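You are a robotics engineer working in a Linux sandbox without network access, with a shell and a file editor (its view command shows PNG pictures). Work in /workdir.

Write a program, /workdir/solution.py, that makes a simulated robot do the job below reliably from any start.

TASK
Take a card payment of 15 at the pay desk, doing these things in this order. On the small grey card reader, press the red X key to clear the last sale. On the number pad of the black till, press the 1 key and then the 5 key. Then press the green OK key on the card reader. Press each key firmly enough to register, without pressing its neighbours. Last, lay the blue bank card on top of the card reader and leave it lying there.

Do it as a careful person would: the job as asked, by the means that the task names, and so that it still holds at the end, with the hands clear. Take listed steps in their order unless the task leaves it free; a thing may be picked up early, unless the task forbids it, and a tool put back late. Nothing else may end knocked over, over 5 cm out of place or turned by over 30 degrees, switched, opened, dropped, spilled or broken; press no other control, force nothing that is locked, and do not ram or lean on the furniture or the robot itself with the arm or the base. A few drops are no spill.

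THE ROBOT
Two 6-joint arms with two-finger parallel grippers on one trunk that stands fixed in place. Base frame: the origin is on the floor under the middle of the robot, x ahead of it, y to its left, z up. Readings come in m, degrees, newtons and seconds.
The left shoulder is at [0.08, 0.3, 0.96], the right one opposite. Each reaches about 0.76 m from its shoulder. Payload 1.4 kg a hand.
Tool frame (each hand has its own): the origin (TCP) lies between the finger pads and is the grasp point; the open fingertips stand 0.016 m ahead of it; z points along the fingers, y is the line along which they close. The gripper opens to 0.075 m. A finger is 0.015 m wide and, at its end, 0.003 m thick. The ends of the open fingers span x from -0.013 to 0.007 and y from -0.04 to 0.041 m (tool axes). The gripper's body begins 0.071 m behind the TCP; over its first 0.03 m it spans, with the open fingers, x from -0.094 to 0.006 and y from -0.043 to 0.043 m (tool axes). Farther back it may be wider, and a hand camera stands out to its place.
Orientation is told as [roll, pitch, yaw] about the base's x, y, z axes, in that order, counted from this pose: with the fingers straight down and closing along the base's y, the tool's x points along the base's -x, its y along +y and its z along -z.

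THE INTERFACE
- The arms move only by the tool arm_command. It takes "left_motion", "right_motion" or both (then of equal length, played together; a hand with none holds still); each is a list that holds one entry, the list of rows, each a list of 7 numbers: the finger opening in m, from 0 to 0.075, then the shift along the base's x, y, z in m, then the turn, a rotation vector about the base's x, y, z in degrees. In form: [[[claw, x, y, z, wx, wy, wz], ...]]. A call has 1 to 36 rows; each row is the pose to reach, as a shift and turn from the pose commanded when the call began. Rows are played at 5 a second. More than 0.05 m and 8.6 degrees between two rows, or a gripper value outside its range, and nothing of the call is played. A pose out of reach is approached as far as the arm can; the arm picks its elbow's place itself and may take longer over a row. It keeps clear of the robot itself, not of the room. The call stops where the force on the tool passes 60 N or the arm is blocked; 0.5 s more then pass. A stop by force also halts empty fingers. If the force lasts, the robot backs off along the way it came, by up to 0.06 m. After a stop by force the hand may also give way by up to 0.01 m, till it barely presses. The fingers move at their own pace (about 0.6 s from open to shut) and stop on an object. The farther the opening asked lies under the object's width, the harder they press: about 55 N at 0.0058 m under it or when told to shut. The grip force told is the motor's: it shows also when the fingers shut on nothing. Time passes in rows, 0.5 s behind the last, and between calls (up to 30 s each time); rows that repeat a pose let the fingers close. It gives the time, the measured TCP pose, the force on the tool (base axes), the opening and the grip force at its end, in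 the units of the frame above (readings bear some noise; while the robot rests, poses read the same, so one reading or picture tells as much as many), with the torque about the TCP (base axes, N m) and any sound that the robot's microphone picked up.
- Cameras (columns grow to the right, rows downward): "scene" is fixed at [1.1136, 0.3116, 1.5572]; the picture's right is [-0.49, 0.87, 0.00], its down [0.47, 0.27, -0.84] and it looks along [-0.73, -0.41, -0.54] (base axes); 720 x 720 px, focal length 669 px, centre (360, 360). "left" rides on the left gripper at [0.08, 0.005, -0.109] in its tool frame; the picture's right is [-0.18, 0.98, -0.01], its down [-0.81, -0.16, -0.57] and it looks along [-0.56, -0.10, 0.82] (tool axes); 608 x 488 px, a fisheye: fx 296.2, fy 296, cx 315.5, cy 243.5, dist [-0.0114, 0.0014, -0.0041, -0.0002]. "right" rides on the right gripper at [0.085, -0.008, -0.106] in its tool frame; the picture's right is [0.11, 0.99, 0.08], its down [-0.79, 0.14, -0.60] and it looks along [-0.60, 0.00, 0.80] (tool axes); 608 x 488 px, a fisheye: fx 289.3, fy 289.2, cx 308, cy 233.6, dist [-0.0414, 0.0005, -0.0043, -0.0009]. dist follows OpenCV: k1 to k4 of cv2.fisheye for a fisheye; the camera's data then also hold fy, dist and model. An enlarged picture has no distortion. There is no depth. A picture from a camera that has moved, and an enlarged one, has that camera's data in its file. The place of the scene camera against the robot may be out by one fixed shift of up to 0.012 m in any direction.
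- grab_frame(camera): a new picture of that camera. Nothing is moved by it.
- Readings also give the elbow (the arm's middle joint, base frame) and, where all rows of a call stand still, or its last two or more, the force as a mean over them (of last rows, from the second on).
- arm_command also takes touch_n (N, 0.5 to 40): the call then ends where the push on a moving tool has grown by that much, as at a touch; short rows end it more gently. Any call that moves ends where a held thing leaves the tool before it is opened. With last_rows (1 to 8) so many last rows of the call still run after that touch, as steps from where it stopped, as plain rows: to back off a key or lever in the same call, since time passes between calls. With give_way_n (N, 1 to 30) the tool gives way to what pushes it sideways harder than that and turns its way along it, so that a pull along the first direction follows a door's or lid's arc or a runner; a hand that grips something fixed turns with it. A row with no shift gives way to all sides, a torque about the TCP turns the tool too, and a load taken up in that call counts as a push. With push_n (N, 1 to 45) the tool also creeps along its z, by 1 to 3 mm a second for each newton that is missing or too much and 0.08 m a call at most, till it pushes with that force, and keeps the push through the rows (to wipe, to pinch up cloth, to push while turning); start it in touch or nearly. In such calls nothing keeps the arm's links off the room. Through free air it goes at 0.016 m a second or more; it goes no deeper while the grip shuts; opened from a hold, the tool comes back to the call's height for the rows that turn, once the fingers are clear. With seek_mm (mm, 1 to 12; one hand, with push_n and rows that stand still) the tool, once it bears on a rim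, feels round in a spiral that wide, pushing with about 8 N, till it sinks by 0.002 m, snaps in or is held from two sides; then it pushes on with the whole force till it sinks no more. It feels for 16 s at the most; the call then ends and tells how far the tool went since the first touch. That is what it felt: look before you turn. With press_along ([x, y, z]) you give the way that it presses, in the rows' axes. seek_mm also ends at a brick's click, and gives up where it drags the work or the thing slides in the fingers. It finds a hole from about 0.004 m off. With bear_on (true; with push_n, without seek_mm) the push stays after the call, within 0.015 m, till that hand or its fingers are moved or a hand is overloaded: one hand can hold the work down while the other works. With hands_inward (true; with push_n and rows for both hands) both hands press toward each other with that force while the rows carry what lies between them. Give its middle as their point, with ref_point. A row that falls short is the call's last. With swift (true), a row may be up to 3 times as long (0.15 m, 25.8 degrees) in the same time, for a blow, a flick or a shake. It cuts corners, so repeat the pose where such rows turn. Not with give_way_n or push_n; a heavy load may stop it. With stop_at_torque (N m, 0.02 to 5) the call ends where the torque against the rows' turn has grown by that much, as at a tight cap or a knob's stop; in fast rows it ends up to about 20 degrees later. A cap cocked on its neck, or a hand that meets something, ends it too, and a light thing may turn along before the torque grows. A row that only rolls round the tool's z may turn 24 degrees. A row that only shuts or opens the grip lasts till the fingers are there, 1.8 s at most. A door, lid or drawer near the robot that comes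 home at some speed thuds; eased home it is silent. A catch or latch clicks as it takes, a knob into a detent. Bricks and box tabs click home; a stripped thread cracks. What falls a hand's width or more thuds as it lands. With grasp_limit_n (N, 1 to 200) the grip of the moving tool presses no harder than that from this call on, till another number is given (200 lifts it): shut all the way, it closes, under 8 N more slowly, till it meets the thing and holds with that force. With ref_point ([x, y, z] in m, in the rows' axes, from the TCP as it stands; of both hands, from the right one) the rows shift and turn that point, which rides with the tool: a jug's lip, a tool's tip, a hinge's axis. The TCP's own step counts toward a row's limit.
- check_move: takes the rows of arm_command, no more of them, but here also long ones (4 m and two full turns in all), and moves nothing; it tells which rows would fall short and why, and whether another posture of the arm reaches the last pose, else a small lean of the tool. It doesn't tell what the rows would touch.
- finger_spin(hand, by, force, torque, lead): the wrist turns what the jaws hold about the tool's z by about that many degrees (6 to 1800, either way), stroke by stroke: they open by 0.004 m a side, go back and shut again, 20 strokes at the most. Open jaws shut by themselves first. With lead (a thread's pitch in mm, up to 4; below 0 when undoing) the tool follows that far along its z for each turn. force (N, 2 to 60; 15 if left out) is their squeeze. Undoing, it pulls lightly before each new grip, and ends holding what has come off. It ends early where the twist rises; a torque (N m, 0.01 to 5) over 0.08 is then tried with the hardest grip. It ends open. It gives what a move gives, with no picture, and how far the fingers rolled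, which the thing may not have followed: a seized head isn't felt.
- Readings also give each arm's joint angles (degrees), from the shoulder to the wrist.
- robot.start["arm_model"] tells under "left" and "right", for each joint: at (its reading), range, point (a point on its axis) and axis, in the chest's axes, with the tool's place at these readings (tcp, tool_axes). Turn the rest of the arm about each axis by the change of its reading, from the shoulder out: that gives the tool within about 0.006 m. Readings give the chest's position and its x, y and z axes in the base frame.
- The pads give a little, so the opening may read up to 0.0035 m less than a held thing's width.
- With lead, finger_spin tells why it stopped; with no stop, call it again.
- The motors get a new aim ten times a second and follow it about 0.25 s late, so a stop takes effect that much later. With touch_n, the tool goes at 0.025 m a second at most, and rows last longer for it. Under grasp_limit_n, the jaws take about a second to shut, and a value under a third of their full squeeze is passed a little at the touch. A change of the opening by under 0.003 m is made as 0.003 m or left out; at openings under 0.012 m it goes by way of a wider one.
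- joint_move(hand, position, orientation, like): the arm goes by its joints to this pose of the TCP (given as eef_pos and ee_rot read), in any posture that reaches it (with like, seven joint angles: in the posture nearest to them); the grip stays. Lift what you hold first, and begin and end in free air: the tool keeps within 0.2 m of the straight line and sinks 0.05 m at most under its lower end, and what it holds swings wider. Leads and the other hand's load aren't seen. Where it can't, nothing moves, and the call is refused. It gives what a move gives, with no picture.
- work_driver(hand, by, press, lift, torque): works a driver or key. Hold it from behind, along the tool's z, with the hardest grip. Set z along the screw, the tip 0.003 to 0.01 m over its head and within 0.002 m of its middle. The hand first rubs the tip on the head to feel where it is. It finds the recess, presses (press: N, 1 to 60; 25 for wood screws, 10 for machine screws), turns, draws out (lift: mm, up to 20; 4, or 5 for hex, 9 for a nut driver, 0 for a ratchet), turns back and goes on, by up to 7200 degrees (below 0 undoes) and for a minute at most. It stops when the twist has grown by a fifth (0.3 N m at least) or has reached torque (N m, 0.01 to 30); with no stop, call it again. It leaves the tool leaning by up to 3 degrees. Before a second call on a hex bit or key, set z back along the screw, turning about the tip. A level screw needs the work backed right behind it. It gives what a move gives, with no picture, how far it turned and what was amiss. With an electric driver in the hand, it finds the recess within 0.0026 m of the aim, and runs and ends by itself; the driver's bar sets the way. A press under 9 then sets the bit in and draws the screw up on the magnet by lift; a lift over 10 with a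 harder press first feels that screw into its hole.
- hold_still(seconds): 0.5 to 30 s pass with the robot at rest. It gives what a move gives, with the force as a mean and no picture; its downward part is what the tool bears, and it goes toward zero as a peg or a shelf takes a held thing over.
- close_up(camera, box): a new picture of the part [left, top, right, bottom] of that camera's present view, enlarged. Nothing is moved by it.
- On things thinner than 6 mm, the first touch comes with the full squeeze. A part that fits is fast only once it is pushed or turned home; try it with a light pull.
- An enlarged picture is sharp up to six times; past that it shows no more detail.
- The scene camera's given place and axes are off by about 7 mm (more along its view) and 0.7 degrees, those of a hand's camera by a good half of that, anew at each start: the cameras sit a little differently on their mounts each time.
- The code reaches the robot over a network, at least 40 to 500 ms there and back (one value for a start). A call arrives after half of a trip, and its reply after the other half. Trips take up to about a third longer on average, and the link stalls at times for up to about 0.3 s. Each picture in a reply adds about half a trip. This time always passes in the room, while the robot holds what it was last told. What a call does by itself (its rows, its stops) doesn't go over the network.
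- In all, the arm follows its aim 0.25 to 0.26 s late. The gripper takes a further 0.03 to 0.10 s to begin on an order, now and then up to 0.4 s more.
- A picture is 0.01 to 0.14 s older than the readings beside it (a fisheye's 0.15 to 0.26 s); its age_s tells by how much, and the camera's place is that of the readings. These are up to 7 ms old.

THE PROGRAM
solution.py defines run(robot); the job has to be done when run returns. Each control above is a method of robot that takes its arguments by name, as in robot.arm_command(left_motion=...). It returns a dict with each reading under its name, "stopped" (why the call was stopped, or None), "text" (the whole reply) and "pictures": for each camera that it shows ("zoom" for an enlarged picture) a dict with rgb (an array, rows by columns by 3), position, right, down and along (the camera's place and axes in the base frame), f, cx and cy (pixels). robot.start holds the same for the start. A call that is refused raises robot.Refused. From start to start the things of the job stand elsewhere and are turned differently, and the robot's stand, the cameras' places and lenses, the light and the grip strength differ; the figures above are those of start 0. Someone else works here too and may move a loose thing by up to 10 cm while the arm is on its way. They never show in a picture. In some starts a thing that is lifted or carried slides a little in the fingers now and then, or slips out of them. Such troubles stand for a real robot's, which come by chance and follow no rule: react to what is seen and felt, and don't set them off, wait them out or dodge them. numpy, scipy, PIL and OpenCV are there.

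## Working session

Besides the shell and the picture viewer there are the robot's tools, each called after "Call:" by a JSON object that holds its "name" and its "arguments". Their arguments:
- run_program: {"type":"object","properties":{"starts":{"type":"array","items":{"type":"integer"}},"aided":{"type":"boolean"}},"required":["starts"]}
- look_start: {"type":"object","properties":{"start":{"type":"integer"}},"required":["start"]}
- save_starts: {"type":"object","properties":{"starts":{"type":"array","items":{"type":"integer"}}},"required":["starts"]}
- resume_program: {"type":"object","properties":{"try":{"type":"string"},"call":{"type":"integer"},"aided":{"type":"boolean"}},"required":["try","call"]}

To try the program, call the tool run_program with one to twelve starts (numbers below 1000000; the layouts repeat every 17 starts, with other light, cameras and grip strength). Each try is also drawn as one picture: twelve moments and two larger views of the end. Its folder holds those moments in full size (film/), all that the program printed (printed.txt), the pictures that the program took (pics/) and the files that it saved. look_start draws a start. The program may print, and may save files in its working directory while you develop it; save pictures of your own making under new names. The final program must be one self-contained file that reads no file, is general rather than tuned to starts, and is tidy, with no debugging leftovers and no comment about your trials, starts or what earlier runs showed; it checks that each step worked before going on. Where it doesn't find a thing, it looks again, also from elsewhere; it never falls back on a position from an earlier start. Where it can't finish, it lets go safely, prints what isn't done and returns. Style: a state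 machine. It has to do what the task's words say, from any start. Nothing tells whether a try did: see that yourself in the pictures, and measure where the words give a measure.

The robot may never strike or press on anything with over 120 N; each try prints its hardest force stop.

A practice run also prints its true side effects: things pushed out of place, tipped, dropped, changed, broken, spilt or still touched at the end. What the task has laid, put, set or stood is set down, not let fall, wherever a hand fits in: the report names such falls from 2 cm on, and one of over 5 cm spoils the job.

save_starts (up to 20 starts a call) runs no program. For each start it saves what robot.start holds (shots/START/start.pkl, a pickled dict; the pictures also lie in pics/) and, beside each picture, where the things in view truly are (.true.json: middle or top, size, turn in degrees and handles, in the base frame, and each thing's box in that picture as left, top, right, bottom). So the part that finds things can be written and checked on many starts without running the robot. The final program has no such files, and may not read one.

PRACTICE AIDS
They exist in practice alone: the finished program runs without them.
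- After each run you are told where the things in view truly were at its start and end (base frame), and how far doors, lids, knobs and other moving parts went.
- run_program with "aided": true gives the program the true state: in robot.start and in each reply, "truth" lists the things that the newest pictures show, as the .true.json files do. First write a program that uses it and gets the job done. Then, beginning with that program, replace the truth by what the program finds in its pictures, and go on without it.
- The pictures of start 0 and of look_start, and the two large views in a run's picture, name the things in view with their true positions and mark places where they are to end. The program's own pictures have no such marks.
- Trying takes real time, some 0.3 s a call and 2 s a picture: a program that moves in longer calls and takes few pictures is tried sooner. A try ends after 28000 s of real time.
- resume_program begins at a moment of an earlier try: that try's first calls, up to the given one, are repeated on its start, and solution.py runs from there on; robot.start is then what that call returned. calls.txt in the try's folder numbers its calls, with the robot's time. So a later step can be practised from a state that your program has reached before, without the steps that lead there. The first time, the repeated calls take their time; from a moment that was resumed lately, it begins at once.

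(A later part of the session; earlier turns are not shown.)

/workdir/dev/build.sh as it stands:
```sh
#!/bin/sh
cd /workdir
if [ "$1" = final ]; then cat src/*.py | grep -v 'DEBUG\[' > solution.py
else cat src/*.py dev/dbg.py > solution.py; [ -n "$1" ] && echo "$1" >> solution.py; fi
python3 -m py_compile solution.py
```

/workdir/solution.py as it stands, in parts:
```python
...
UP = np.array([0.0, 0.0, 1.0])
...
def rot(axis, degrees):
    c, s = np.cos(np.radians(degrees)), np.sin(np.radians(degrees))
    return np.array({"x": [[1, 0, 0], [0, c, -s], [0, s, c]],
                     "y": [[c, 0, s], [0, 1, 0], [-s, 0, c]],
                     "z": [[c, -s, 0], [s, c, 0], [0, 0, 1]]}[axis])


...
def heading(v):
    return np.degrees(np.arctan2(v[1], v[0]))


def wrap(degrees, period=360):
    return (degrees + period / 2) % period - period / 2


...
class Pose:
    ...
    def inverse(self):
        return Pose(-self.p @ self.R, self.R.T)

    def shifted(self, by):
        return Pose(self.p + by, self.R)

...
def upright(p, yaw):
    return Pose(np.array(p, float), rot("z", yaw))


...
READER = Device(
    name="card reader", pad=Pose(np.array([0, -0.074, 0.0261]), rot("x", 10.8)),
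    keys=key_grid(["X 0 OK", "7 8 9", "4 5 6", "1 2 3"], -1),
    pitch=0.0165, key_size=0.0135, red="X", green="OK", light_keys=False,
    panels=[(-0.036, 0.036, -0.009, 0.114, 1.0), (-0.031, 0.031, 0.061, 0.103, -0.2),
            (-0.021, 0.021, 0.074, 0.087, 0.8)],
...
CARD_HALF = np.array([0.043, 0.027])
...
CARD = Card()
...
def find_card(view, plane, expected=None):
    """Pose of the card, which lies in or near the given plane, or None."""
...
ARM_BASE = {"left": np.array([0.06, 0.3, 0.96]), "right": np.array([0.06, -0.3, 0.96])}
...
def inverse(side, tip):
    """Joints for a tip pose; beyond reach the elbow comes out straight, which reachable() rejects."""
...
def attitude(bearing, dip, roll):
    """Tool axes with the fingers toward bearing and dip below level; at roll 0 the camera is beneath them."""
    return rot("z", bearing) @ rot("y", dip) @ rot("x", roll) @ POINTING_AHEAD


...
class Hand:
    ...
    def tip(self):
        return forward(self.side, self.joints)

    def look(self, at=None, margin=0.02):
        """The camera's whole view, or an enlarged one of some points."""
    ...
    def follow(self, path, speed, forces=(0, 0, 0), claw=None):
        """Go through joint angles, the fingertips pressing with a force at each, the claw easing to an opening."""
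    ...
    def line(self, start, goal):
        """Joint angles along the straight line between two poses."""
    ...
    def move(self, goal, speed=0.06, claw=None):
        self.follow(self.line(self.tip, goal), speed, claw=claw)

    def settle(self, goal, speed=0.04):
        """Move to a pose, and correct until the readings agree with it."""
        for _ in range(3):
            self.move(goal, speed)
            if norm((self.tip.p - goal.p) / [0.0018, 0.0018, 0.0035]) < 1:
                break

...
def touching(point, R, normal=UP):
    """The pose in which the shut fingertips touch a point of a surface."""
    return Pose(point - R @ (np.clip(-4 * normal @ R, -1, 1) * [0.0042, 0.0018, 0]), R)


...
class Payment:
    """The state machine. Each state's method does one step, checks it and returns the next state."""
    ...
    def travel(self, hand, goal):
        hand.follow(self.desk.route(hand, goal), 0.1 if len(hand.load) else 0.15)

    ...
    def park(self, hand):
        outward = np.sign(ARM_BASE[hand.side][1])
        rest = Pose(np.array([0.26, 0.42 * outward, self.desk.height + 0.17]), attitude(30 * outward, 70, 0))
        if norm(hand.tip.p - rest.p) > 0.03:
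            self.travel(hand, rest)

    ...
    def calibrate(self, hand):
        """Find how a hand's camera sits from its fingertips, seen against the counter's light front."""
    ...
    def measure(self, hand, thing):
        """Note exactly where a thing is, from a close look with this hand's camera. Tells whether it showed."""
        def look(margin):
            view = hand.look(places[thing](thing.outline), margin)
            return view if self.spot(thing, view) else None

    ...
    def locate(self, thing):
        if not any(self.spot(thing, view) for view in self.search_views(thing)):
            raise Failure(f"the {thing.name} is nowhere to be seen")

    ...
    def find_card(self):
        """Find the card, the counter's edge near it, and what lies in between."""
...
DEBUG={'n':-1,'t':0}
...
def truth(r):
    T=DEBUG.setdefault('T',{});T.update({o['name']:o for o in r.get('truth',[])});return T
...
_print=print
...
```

Call:
{"name": "run_program", "arguments": {"starts": [1,2,0], "aided": true}}

```text
start 1: the program ran to its end; ended at 170 s after 69 calls; force stops 0; side effects: none; picture: runs/014_start1/film.png
truly, at the start (base frame, m): card reader cancel key middle [0.387, 0.107, 0.919], slid to -0.0 (shut 0.0, open 0.002); till one key middle [0.602, -0.317, 1.055], slid to -0.0 (shut 0.0, open 0.002); till five key middle [0.623, -0.342, 1.063], slid to -0.0 (shut 0.0, open 0.002); card reader enter key middle [0.375, 0.077, 0.919], slid to -0.0 (shut 0.0, open 0.002); bank card middle [0.521, 0.287, 0.895], turned -110.0 degrees; card reader middle [0.449, 0.065, 0.921], turned -112.0 degrees; salad token middle [0.38, 0.432, 0.897], turned -19.0 degrees; salad token middle [0.472, 0.336, 0.897], turned -77.0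 degrees; salad token middle [0.471, 0.4, 0.897], turned -115.0 degrees; card reader five key middle [0.411, 0.08, 0.925], slid to -0.0 (shut 0.0, open 0.002); salad token middle [0.393, 0.518, 0.897], turned -150.0 degrees; salad token middle [0.487, 0.469, 0.897], turned 172.0 degrees; till cash key middle [0.57, -0.459, 1.048], slid to -0.0 (shut 0.0, open 0.002); till void key middle [0.639, -0.464, 1.07], slid to -0.0 (shut 0.0, open 0.002); index card middle [0.585, 0.575, 0.895], turned -97.0 degrees; till cash drawer middle [0.625, -0.344, 0.931], slid to 0.0 (shut 0.0, open 0.3)
truly, at the end (base frame, m): card reader cancel key middle [0.387, 0.107, 0.919], slid to -0.0 (shut 0.0, open 0.002); till one key middle [0.602, -0.317, 1.055], slid to -0.0 (shut 0.0, open 0.002); till five key middle [0.623, -0.342, 1.063], slid to -0.0 (shut 0.0, open 0.002); card reader enter key middle [0.375, 0.077, 0.919], slid to -0.0 (shut 0.0, open 0.002); bank card middle [0.509, 0.292, 0.895], turned -116.0 degrees; card reader middle [0.449, 0.065, 0.921], turned -112.0 degrees; salad token middle [0.456, 0.34, 0.897], turned -82.0 degrees; salad token middle [0.471, 0.4, 0.897], turned -115.0 degrees; salad token middle [0.487, 0.469, 0.897], turned 172.0 degrees; salad token middle [0.38, 0.432, 0.897], turned -19.0 degrees; ink pad middle [0.737, 0.328, 0.902], turned -136.0 degrees; card reader five key middle [0.411, 0.08, 0.925], slid to -0.0 (shut 0.0, open 0.002); salad token middle [0.393, 0.518, 0.897], turned -150.0 degrees; index card middle [0.585, 0.575, 0.895], turned -97.0 degrees; till cash key middle [0.57, -0.459, 1.048], slid to -0.0 (shut 0.0, open 0.002); rubber stamp middle [0.824, 0.224, 0.933], turned -86.0 degrees
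truly, parts that move: card reader cancel key slides from 0 (shut) to 2 (open) mm: -0 at the start, -0 to -0 on the way, -0 at the end; till one key slides from 0 (shut) to 2 (open) mm: -0 at the start, -0 to -0 on the way, -0 at the end; till five key slides from 0 (shut) to 2 (open) mm: -0 at the start, -0 to -0 on the way, -0 at the end; card reader enter key slides from 0 (shut) to 2 (open) mm: -0 at the start, -0 to -0 on the way, -0 at the end; card reader five key slides from 0 (shut) to 2 (open) mm: -0 at the start, -0 to -0 on the way, -0 at the end; till cash key slides from 0 (shut) to 2 (open) mm: -0 at the start, -0 to -0 on the way, -0 at the end; till void key slides from 0 (shut) to 2 (open) mm: -0 at the start, -0 to -0 on the way, -0 at the end; till cash drawer slides from 0 (shut) to 300 (open) mm: 0 at the start, 0 to 0 on the way, 0 at the end
(15, 0, 4, 0) land [-0.5 -0.3 -0.1] tip [-58.7   2.    1. ] card [-38.   0.] turn 0 lift [0. 0.] [ 5.2 -0.2 -0.3]
(15, 0, 4, 0) land [-1.3 -1.2  1. ] tip [60.3 -1.5 -0.7] card [51.  1.] turn 4 lift [0. 0.] [-7.4 -0.3 -2.4]
(15, -4, 4, 0) land [-0.  -0.7  0.8] tip [-58.5   2.8   0.8] card [-47.   0.] turn 3 lift [0. 0.] [ 0.8 -0.5 -1.7]
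(15, 4, 4, 0) land [ 0.2 -0.1  1.2] tip [59.4 -2.5 -0.8] card [50. -1.] turn 4 lift [0. 0.] [-6.7 -0.7 -0.7]
(15, -10, 4, 0) land [-0.9  0.1  0.8] tip [-59.9   3.3   0.9] card [-48.   0.] turn 2 lift [0. 0.] [ 3.8  0.8 -1.1]
(15, 10, 4, 0) land [ 0.1 -0.4  1.5] tip [59.9 -1.5 -1.5] card [51.  0.] turn 3 lift [0. 0.] [-7.5  0.  -0.2]
(15, 0, 9, 0) land [-0.5 -0.5 -0.5] tip [-49.5   2.6   1.2] card [-40.   1.] turn 1 lift [0. 0.] [ 8.3  0.6 -0.5]
(15, 0, 2, 0) land [-0.3 -0.4  1.7] tip [65.4 -2.8  0. ] card [45.  0.] turn 3 lift [0. 0.] [-12.3  -0.1  -3. ]
8 the left arm cannot reach the place
9 the left arm cannot reach the place
10 the left arm cannot reach the place
11 the left arm cannot reach the place
(35, 0, 4, 0) land [12.9  1.   1.8] tip [-69.1   0.8   1. ] card [-52.   0.] turn 2 lift [5. 3.] [ 4.1  0.  -2.8]
(15, 0, 8, 0.012) land [ 7.4 -0.6  1. ] tip [50.6 -2.5 -2.1] card [41.  2.] turn 1 lift [2. 0.] [-5.4  0.3  1.5]
(15, 0, 8, 0.025) land [7.2 1.6 1.3] tip [-48.4   3.3   2. ] card [-35.  -2.] turn 1 lift [3. 1.] [ 3.4  0.5 -3.1]

start 2: the program ran to its end; ended at 217 s after 82 calls; force stops 0; side effects: none; picture: runs/014_start2/film.png
truly, at the start (base frame, m): card reader cancel key middle [0.664, 0.166, 0.927], slid to -0.0 (shut 0.0, open 0.002); till one key middle [0.617, -0.203, 1.064], slid to -0.0 (shut 0.0, open 0.002); till five key middle [0.639, -0.228, 1.071], slid to -0.0 (shut 0.0, open 0.002); card reader enter key middle [0.632, 0.174, 0.927], slid to -0.0 (shut 0.0, open 0.002); bank card middle [0.449, 0.159, 0.903], turned -23.0 degrees; card reader middle [0.63, 0.099, 0.929], turned 166.0 degrees; salad token middle [0.425, 0.386, 0.905], turned -62.0 degrees; salad token middle [0.46, 0.465, 0.905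], turned -138.0 degrees; salad token middle [0.473, 0.526, 0.905], turned 99.0 degrees; salad token middle [0.434, 0.605, 0.905], turned -151.0 degrees; index card middle [0.572, 0.503, 0.904], turned -130.0 degrees; till cash key middle [0.588, -0.346, 1.056], slid to -0.0 (shut 0.0, open 0.002); card reader five key middle [0.64, 0.139, 0.933], slid to -0.0 (shut 0.0, open 0.002); rubber stamp middle [0.724, 0.334, 0.942], turned -72.0 degrees; till void key middle [0.656, -0.349, 1.078], slid to -0.0 (shut 0.0, open 0.002)
truly, at the end (base frame, m): card reader cancel key middle [0.664, 0.166, 0.927], slid to -0.0 (shut 0.0, open 0.002); till one key middle [0.617, -0.203, 1.064], slid to -0.0 (shut 0.0, open 0.002); till five key middle [0.639, -0.228, 1.071], slid to -0.0 (shut 0.0, open 0.002); card reader enter key middle [0.632, 0.174, 0.927], slid to -0.0 (shut 0.0, open 0.002); bank card middle [0.431, 0.16, 0.903], turned -13.0 degrees; card reader middle [0.63, 0.099, 0.929], turned 166.0 degrees; salad token middle [0.425, 0.386, 0.905], turned -62.0 degrees; card reader five key middle [0.64, 0.139, 0.933], slid to -0.0 (shut 0.0, open 0.002); salad token middle [0.46, 0.465, 0.905], turned -138.0 degrees; till cash key middle [0.588, -0.346, 1.056], slid to -0.0 (shut 0.0, open 0.002); grow kit middle [0.483, 0.162, 0.622], turned -62.0 degrees; salad token middle [0.473, 0.526, 0.905], turned 99.0 degrees; grow kit middle [0.482, -0.006, 0.622], turned -128.0 degrees; till void key middle [0.656, -0.349, 1.078], slid to -0.0 (shut 0.0, open 0.002); index card middle [0.572, 0.503, 0.904], turned -130.0 degrees; rubber stamp middle [0.724, 0.334, 0.942], turned -72.0 degrees
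truly, parts that move: card reader cancel key slides from 0 (shut) to 2 (open) mm: -0 at the start, -0 to -0 on the way, -0 at the end; till one key slides from 0 (shut) to 2 (open) mm: -0 at the start, -0 to -0 on the way, -0 at the end; till five key slides from 0 (shut) to 2 (open) mm: -0 at the start, -0 to -0 on the way, -0 at the end; card reader enter key slides from 0 (shut) to 2 (open) mm: -0 at the start, -0 to -0 on the way, -0 at the end; till cash key slides from 0 (shut) to 2 (open) mm: -0 at the start, -0 to -0 on the way, -0 at the end; card reader five key slides from 0 (shut) to 2 (open) mm: -0 at the start, -0 to -0 on the way, -0 at the end; till void key slides from 0 (shut) to 2 (open) mm: -0 at the start, -0 to -0 on the way, -0 at the end
(15, 0, 4, 0) land [-2.1 -0.3  1.4] tip [-53.8  -0.2   1.4] card [-50.   0.] turn 12 lift [0. 0.] [8.3 0.4 0.4]
(15, 0, 4, 0) land [-2.1 -0.3  1.5] tip [55.8 -1.1 -1.1] card [55.  0.] turn 13 lift [0. 0.] [-7.3  1.5 -1. ]
(15, -4, 4, 0) land [-0.5  0.1  0.9] tip [-57.2   0.5   1.5] card [-54.   0.] turn 12 lift [0. 0.] [ 4.8 -1.8 -0.5]
(15, 4, 4, 0) land [-0.3 -0.2  1.7] tip [57.7 -0.8 -0.8] card [57.  0.] turn 13 lift [1. 0.] [-1.2 -1.4  0.9]
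(15, -10, 4, 0) land [-0.8 -0.2  0.4] tip [-55.9   1.5   1.5] card [-53.   0.] turn 12 lift [0. 0.] [ 2.   1.  -1.3]
(15, 10, 4, 0) land [-1.   0.1  1.9] tip [57.1 -1.  -1.1] card [55.  0.] turn 12 lift [0. 0.] [-7.2  1.6 -0.2]
(15, 0, 9, 0) land [-1.1  0.2  0.3] tip [-47.1  -1.7   1.5] card [-44.  -2.] turn 11 lift [0. 0.] [ 3.7 -1.  -4.1]
(15, 0, 2, 0) land [-0.4 -0.9  2. ] tip [61.9 -0.8 -0.8] card [59.  1.] turn 13 lift [0. 0.] [-8.7  2.7 -3.1]
(4, 0, 4, 0) land [-0.2 -0.   0.8] tip [-60.4   1.4   0.6] card [-53.   1.] turn 12 lift [0. 0.] [ 9.2 -2.3  3.2]
9 the left arm cannot reach the place
(0, 0, 9, 0) land [-0.9 -0.1 -0.4] tip [-52.9   0.3   1. ] card [-50.   0.] turn 15 lift [0. 0.] [ 9.  -2.4  2.4]
11 the left arm cannot reach the place
(35, 0, 4, 0) land [ 0.6 -0.5  2.9] tip [-77.2   5.5 -11.3] card [0. 0.] turn 0 lift [0. 0.] [ 3.8 -2.1 -7.9]
(15, 0, 8, 0.012) land [ 0.2 -1.   0.7] tip [-1.6  1.5 -2.3] card [0. 0.] turn -0 lift [0. 0.] [-11.6  -1.3   1.8]
(15, 0, 8, 0.025) land [-0.5  0.7  0.6] tip [-37.9  -3.4   1.7] card [0. 0.] turn 0 lift [0. 0.] [ 5.3  1.6 -6.2]

start 0: the program ran to its end; ended at 73 s after 33 calls; force stops 0; side effects: none; picture: runs/014_start0/film.png
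truly, at the start (base frame, m): card reader cancel key middle [0.557, -0.003, 0.924], slid to -0.0 (shut 0.0, open 0.002); till one key middle [0.65, -0.27, 1.061], slid to -0.0 (shut 0.0, open 0.002); till five key middle [0.672, -0.295, 1.068], slid to -0.0 (shut 0.0, open 0.002); card reader enter key middle [0.563, 0.029, 0.924], slid to -0.0 (shut 0.0, open 0.002); bank card middle [0.565, 0.144, 0.9], turned -175.0 degrees; card reader middle [0.488, 0.027, 0.926], turned 79.0 degrees; salad token middle [0.461, 0.325, 0.902], turned -66.0 degrees; salad token middle [0.532, 0.382, 0.902], turned -169.0 degrees; salad token middle [0.506, 0.444, 0.902], turned -104.0 degrees; salad token middle [0.506, 0.517, 0.902], turned -148.0 degrees; card reader five key middle [0.528, 0.019, 0.93], slid to -0.0 (shut 0.0, open 0.002); salad token middle [0.428, 0.629, 0.902], turned -131.0 degrees; till cash key middle [0.623, -0.414, 1.053], slid to -0.0 (shut 0.0, open 0.002); index card middle [0.603, 0.526, 0.901], turned -46.0 degrees
truly, at the end (base frame, m): card reader cancel key middle [0.557, -0.003, 0.924], slid to -0.0 (shut 0.0, open 0.002); till one key middle [0.65, -0.27, 1.061], slid to -0.0 (shut 0.0, open 0.002); till five key middle [0.672, -0.295, 1.068], slid to -0.0 (shut 0.0, open 0.002); card reader enter key middle [0.563, 0.029, 0.924], slid to -0.0 (shut 0.0, open 0.002); bank card middle [0.465, 0.124, 0.9], turned -150.0 degrees; card reader middle [0.488, 0.027, 0.926], turned 79.0 degrees; card reader five key middle [0.528, 0.019, 0.93], slid to -0.0 (shut 0.0, open 0.002); salad token middle [0.461, 0.325, 0.902], turned -66.0 degrees; salad token middle [0.532, 0.382, 0.902], turned -169.0 degrees; rubber stamp middle [0.769,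 0.209, 0.939], turned -80.0 degrees; salad token middle [0.506, 0.444, 0.902], turned -104.0 degrees; grow kit middle [0.496, 0.051, 0.617], turned -139.0 degrees; till cash key middle [0.623, -0.414, 1.053], slid to -0.0 (shut 0.0, open 0.002); salad token middle [0.506, 0.517, 0.902], turned -148.0 degrees; ink pad middle [0.782, 0.387, 0.908], turned -100.0 degrees; grow kit middle [0.52, -0.083, 0.617], turned -69.0 degrees
truly, parts that move: card reader cancel key slides from 0 (shut) to 2 (open) mm: -0 at the start, -0 to -0 on the way, -0 at the end; till one key slides from 0 (shut) to 2 (open) mm: -0 at the start, -0 to -0 on the way, -0 at the end; till five key slides from 0 (shut) to 2 (open) mm: -0 at the start, -0 to -0 on the way, -0 at the end; card reader enter key slides from 0 (shut) to 2 (open) mm: -0 at the start, -0 to -0 on the way, -0 at the end; card reader five key slides from 0 (shut) to 2 (open) mm: -0 at the start, -0 to -0 on the way, -0 at the end; till cash key slides from 0 (shut) to 2 (open) mm: -0 at the start, -0 to -0 on the way, -0 at the end; till void key slides from 0 (shut) to 2 (open) mm: -0 at the start, -0 to -0 on the way, -0 at the end
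0 the left arm cannot reach the place
1 the left arm cannot reach the place
2 the left arm cannot reach the place
3 the left arm cannot reach the place
4 the left arm cannot reach the place
5 the left arm cannot reach the place
6 the left arm cannot reach the place
7 the left arm cannot reach the place
8 the left arm cannot reach the place
9 the left arm cannot reach the place
10 the left arm cannot reach the place
11 the left arm cannot reach the place
(35, 0, 4, 0) land [10.9 -0.4  2.1] tip [-68.3   1.4   1.3] card [-61.  -7.] turn 17 lift [7. 3.] [ 0.6  1.1 -1.9]
13 the left arm cannot reach the place
(15, 0, 8, 0.025) land [3.5 3.  0.4] tip [-55.5  -2.9   1.3] card [-46. -14.] turn 12 lift [2. 1.] [-0.5  0.8 -4.4]
```

```bash
cd /workdir && cat > dev/x6.py <<'E'
def run(robot):
    j=Payment(robot);DEBUG['job']=j;truth(robot.start)
    hand,desk=j.left,j.desk
    j.calibrate(hand);j.park(hand);j.locate(READER);j.find_card()
    def tc(): t=DEBUG['T']['bank card'];return np.array(t['centre']),t['yaw']
    for k,(sg,off,F,op,L,tw) in enumerate([(1,0,2,0,.04,0),(-1,0,2,0,.04,0),(1,0,2,.016,.06,0),(-1,0,2,.016,.06,0),(1,0,2,.03,.06,20),(-1,0,2,.03,.06,-20),(1,.02,2,0,.025,0),(-1,.02,2,0,.025,0),(1,-.02,1,0,.025,0),(-1,-.02,4,0,.025,0)]):
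      try:
        hand.claw=op
        for it in range(2):
            card=desk.places[CARD];b=heading(card.p-ARM_BASE['left'])
            d=b+wrap(card.yaw-b,90);half=CARD_HALF[int(abs(wrap(d-card.yaw,180))>45)]
            u=rot('z',d)[:,0];v=rot('z',d)[:,1]
            R=attitude(d,70,0)
            touch=card.p-.003*UP+sg*(half+(.008 if sg>0 else .012))*u+off*v
            way=-sg*(L+.012)*u
            first,last=touching(touch,R),touching(touch+way,rot('z',tw)@R)
            if it==0: j.travel(hand,touching(card.p+.05*u+.04*UP,R));j.measure(hand,CARD)
        p0,y0=tc()
        stroke, force, free = hand.line(first, last), -F * UP, np.zeros(3)
        hand.move(first.shifted(0.02 * UP));hand.settle(first.shifted(0.008 * UP))
        hand.follow([inverse('left', first)] * 3, 0.04, [free] + [force] * 2);a=hand.tip.p
        hand.follow(stroke, 0.03, force);e=hand.tip.p;p1,y1=tc()
        hand.look(hand.tip.p,.05)
        lift = hand.line(hand.tip, hand.tip.shifted(0.04 * UP))
        hand.follow([hand.joints] * 2 + lift, 0.05, [force] + [free] * (len(lift) + 1))
        p2,y2=tc()
        _print((sg,off,F,op,L,tw),'v',DEBUG['n'],'land',(a-first.p)@rot('z',d)*1e3,'tip',(e-a)@rot('z',d)*1e3,'card',((p1-p0)@rot('z',d))[:2]*1e3,'turn %.0f'%(wrap(y1-y0)),'lift',(p2-p1)[:2]*1e3)
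        desk.places[CARD]=upright(card.p+p2-p0,card.yaw+wrap(y2-y0))
      except Failure as e: _print(k,e)
E
dev/build.sh; cat dev/x6.py >> solution.py
```

```text
(no output)
```

Call:
{"name": "run_program", "arguments": {"starts": [1,19], "aided": true}}

```text
start 1: the program ran to its end; ended at 155 s after 91 calls; force stops 0; side effects: token was pushed out of place; picture: runs/015_start1/film.png
truly, at the start (base frame, m): card reader cancel key middle [0.387, 0.107, 0.919], slid to -0.0 (shut 0.0, open 0.002); till one key middle [0.602, -0.317, 1.055], slid to -0.0 (shut 0.0, open 0.002); till five key middle [0.623, -0.342, 1.063], slid to -0.0 (shut 0.0, open 0.002); card reader enter key middle [0.375, 0.077, 0.919], slid to -0.0 (shut 0.0, open 0.002); bank card middle [0.521, 0.287, 0.895], turned -110.0 degrees; card reader middle [0.449, 0.065, 0.921], turned -112.0 degrees; salad token middle [0.38, 0.432, 0.897], turned -19.0 degrees; salad token middle [0.472, 0.336, 0.897], turned -77.0 degrees; salad token middle [0.471, 0.4, 0.897], turned -115.0 degrees; card reader five key middle [0.411, 0.08, 0.925], slid to -0.0 (shut 0.0, open 0.002); salad token middle [0.393, 0.518, 0.897], turned -150.0 degrees; salad token middle [0.487, 0.469, 0.897], turned 172.0 degrees; till cash key middle [0.57, -0.459, 1.048], slid to -0.0 (shut 0.0, open 0.002); till void key middle [0.639, -0.464, 1.07], slid to -0.0 (shut 0.0, open 0.002); index card middle [0.585, 0.575, 0.895], turned -97.0 degrees; till cash drawer middle [0.625, -0.344, 0.931], slid to 0.0 (shut 0.0, open 0.3)
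truly, at the end (base frame, m): card reader cancel key middle [0.387, 0.107, 0.919], slid to -0.0 (shut 0.0, open 0.002); till one key middle [0.602, -0.317, 1.055], slid to -0.0 (shut 0.0, open 0.002); till five key middle [0.623, -0.342, 1.063], slid to -0.0 (shut 0.0, open 0.002); card reader enter key middle [0.375, 0.077, 0.919], slid to -0.0 (shut 0.0, open 0.002); bank card middle [0.478, 0.301, 0.895], turned -117.0 degrees; card reader middle [0.449, 0.065, 0.921], turned -112.0 degrees; salad token middle [0.416, 0.354, 0.897], turned -56.0 degrees; salad token middle [0.471, 0.4, 0.897], turned -115.0 degrees; salad token middle [0.38, 0.432, 0.897], turned -19.0 degrees; salad token middle [0.487, 0.469, 0.897], turned 172.0 degrees; salad token middle [0.393, 0.518, 0.897], turned -150.0 degrees; card reader five key middle [0.411, 0.08, 0.925], slid to -0.0 (shut 0.0, open 0.002); ink pad middle [0.737, 0.328, 0.902], turned -136.0 degrees; index card middle [0.585, 0.575, 0.895], turned -97.0 degrees; till cash key middle [0.57, -0.459, 1.048], slid to -0.0 (shut 0.0, open 0.002); bags drawer middle [0.55, 0.528, 0.698], slid to 0.0 (shut 0.0, open 0.334)
truly, parts that move: card reader cancel key slides from 0 (shut) to 2 (open) mm: -0 at the start, -0 to -0 on the way, -0 at the end; till one key slides from 0 (shut) to 2 (open) mm: -0 at the start, -0 to -0 on the way, -0 at the end; till five key slides from 0 (shut) to 2 (open) mm: -0 at the start, -0 to -0 on the way, -0 at the end; card reader enter key slides from 0 (shut) to 2 (open) mm: -0 at the start, -0 to -0 on the way, -0 at the end; card reader five key slides from 0 (shut) to 2 (open) mm: -0 at the start, -0 to -0 on the way, -0 at the end; till cash key slides from 0 (shut) to 2 (open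) mm: -0 at the start, -0 to -0 on the way, -0 at the end; till void key slides from 0 (shut) to 2 (open) mm: -0 at the start, -0 to -0 on the way, -0 at the end; till cash drawer slides from 0 (shut) to 300 (open) mm: 0 at the start, 0 to 0 on the way, 0 at the end
(1, 0, 2, 0, 0.04, 0) v 3 land [-0.1  0.1 -1.6] tip [-50.1  -0.1   0.8] card [-30.1  -1.2] turn -5 lift [0. 1.]
(-1, 0, 2, 0, 0.04, 0) v 5 land [2.3 1.5 6.7] tip [42.3 -0.2 -4.9] card [30.4  0.5] turn -1 lift [0. 0.]
(1, 0, 2, 0.016, 0.06, 0) v 7 land [ 0.7 -0.   1.9] tip [-65.3   1.3   0.9] card [-58.1  -2.7] turn 0 lift [-1.  0.]
(-1, 0, 2, 0.016, 0.06, 0) v 9 land [2.5 2.  7. ] tip [64.5 -0.1 -4.8] card [45.6  0.5] turn 0 lift [0. 0.]
(1, 0, 2, 0.03, 0.06, 20) v 11 land [ 0.5 -0.3  1.9] tip [-68.7   4.3   0.9] card [-57.1 -12.9] turn 15 lift [-1.  0.]
(-1, 0, 2, 0.03, 0.06, -20) v 13 land [0.4 0.5 3.1] tip [66.1  0.2 -1.5] card [51.4 -3.6] turn -12 lift [0. 0.]
(1, 0.02, 2, 0, 0.025, 0) v 15 land [-0.1 -0.9  1.9] tip [-26.9   1.4   1.2] card [-15.7  -2.2] turn 9 lift [-1.  0.]
(-1, 0.02, 2, 0, 0.025, 0) v 17 land [ 0.1 -0.4  2.4] tip [22.7  1.1 -0.9] card [9.9 1.9] turn -1 lift [ 6. -1.]
(1, -0.02, 1, 0, 0.025, 0) v 19 land [0.4 0.2 2.4] tip [-29.2   0.2   0.8] card [-21.5   1.4] turn -12 lift [-1.  0.]
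(-1, -0.02, 4, 0, 0.025, 0) v 21 land [-0.1  0.6  2.2] tip [ 8.2 -1.6 -1.3] card [0. 0.] turn 0 lift [0. 0.]

start 19: the program ran to its end; ended at 103 s after 50 calls; force stops 0; side effects: bank card was dropped, not set down; picture: runs/015_start19/film.png
truly, at the start (base frame, m): card reader cancel key middle [0.664, 0.166, 0.927], slid to -0.0 (shut 0.0, open 0.002); till one key middle [0.617, -0.203, 1.064], slid to -0.0 (shut 0.0, open 0.002); till five key middle [0.639, -0.228, 1.071], slid to -0.0 (shut 0.0, open 0.002); card reader enter key middle [0.632, 0.174, 0.927], slid to -0.0 (shut 0.0, open 0.002); bank card middle [0.449, 0.159, 0.903], turned -23.0 degrees; card reader middle [0.63, 0.099, 0.929], turned 166.0 degrees; salad token middle [0.425, 0.386, 0.905], turned -62.0 degrees; salad token middle [0.46, 0.465, 0.905], turned -138.0 degrees; salad token middle [0.473, 0.526, 0.905], turned 99.0 degrees; salad token middle [0.434, 0.605, 0.905], turned -151.0 degrees; index card middle [0.572, 0.503, 0.904], turned -130.0 degrees; till cash key middle [0.588, -0.346, 1.056], slid to -0.0 (shut 0.0, open 0.002); card reader five key middle [0.64, 0.139, 0.933], slid to -0.0 (shut 0.0, open 0.002); rubber stamp middle [0.724, 0.334, 0.942], turned -72.0 degrees; till void key middle [0.656, -0.349, 1.078], slid to -0.0 (shut 0.0, open 0.002)
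truly, at the end (base frame, m): card reader cancel key middle [0.664, 0.166, 0.927], slid to -0.0 (shut 0.0, open 0.002); till one key middle [0.617, -0.203, 1.064], slid to -0.0 (shut 0.0, open 0.002); till five key middle [0.639, -0.228, 1.071], slid to -0.0 (shut 0.0, open 0.002); card reader enter key middle [0.632, 0.174, 0.927], slid to -0.0 (shut 0.0, open 0.002); bank card middle [0.077, 0.212, 0.046], turned 178.0 degrees; card reader middle [0.63, 0.099, 0.929], turned 166.0 degrees; salad token middle [0.425, 0.386, 0.905], turned -62.0 degrees; salad token middle [0.46, 0.465, 0.905], turned -138.0 degrees; card reader five key middle [0.64, 0.139, 0.933], slid to -0.0 (shut 0.0, open 0.002); till cash key middle [0.588, -0.346, 1.056], slid to -0.0 (shut 0.0, open 0.002); salad token middle [0.473, 0.526, 0.905], turned 99.0 degrees; grow kit middle [0.483, 0.162, 0.622], turned -62.0 degrees; index card middle [0.572, 0.503, 0.904], turned -130.0 degrees; rubber stamp middle [0.724, 0.334, 0.942], turned -72.0 degrees; till void key middle [0.656, -0.349, 1.078], slid to -0.0 (shut 0.0, open 0.002); salad token middle [0.434, 0.605, 0.905], turned -151.0 degrees
truly, parts that move: card reader cancel key slides from 0 (shut) to 2 (open) mm: -0 at the start, -0 to -0 on the way, -0 at the end; till one key slides from 0 (shut) to 2 (open) mm: -0 at the start, -0 to -0 on the way, -0 at the end; till five key slides from 0 (shut) to 2 (open) mm: -0 at the start, -0 to -0 on the way, -0 at the end; card reader enter key slides from 0 (shut) to 2 (open) mm: -0 at the start, -0 to -0 on the way, -0 at the end; till cash key slides from 0 (shut) to 2 (open) mm: -0 at the start, -0 to -0 on the way, -0 at the end; card reader five key slides from 0 (shut) to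 2 (open) mm: -0 at the start, -0 to -0 on the way, -0 at the end; till void key slides from 0 (shut) to 2 (open) mm: -0 at the start, -0 to -0 on the way, -0 at the end; till cash drawer slides from 0 (shut) to 300 (open) mm: 0 at the start, 0 to 0 on the way, 0 at the end
(1, 0, 2, 0, 0.04, 0) v 3 land [ 0.8 -1.   2.6] tip [-45.3  -0.3   0.3] card [-38.6  -0.8] turn 0 lift [-1.  1.]
(-1, 0, 2, 0, 0.04, 0) v 5 land [-0.6 -0.3  3. ] tip [ 2.  -1.  -2.2] card [0. 0.] turn 0 lift [0. 0.]
(1, 0, 2, 0.016, 0.06, 0) v 7 land [-0.4  0.6  2.7] tip [-62.   -0.5   0.9] card [-56.1  -0.8] turn 0 lift [-2.  1.]
(-1, 0, 2, 0.016, 0.06, 0) v 9 land [-2.7  0.1 -1.4] tip [ 3.3 -0.9 -4.1] card [0. 0.] turn 0 lift [0. 0.]
(1, 0, 2, 0.03, 0.06, 20) v 11 land [0.1 0.7 2.8] tip [-59.    1.9   0.9] card [-53.4 -14.8] turn -160 lift [-226.    9.]
5 the left arm finds no free way
6 the left arm finds no free way
7 the left arm finds no free way
8 the left arm finds no free way
9 the left arm finds no free way
```

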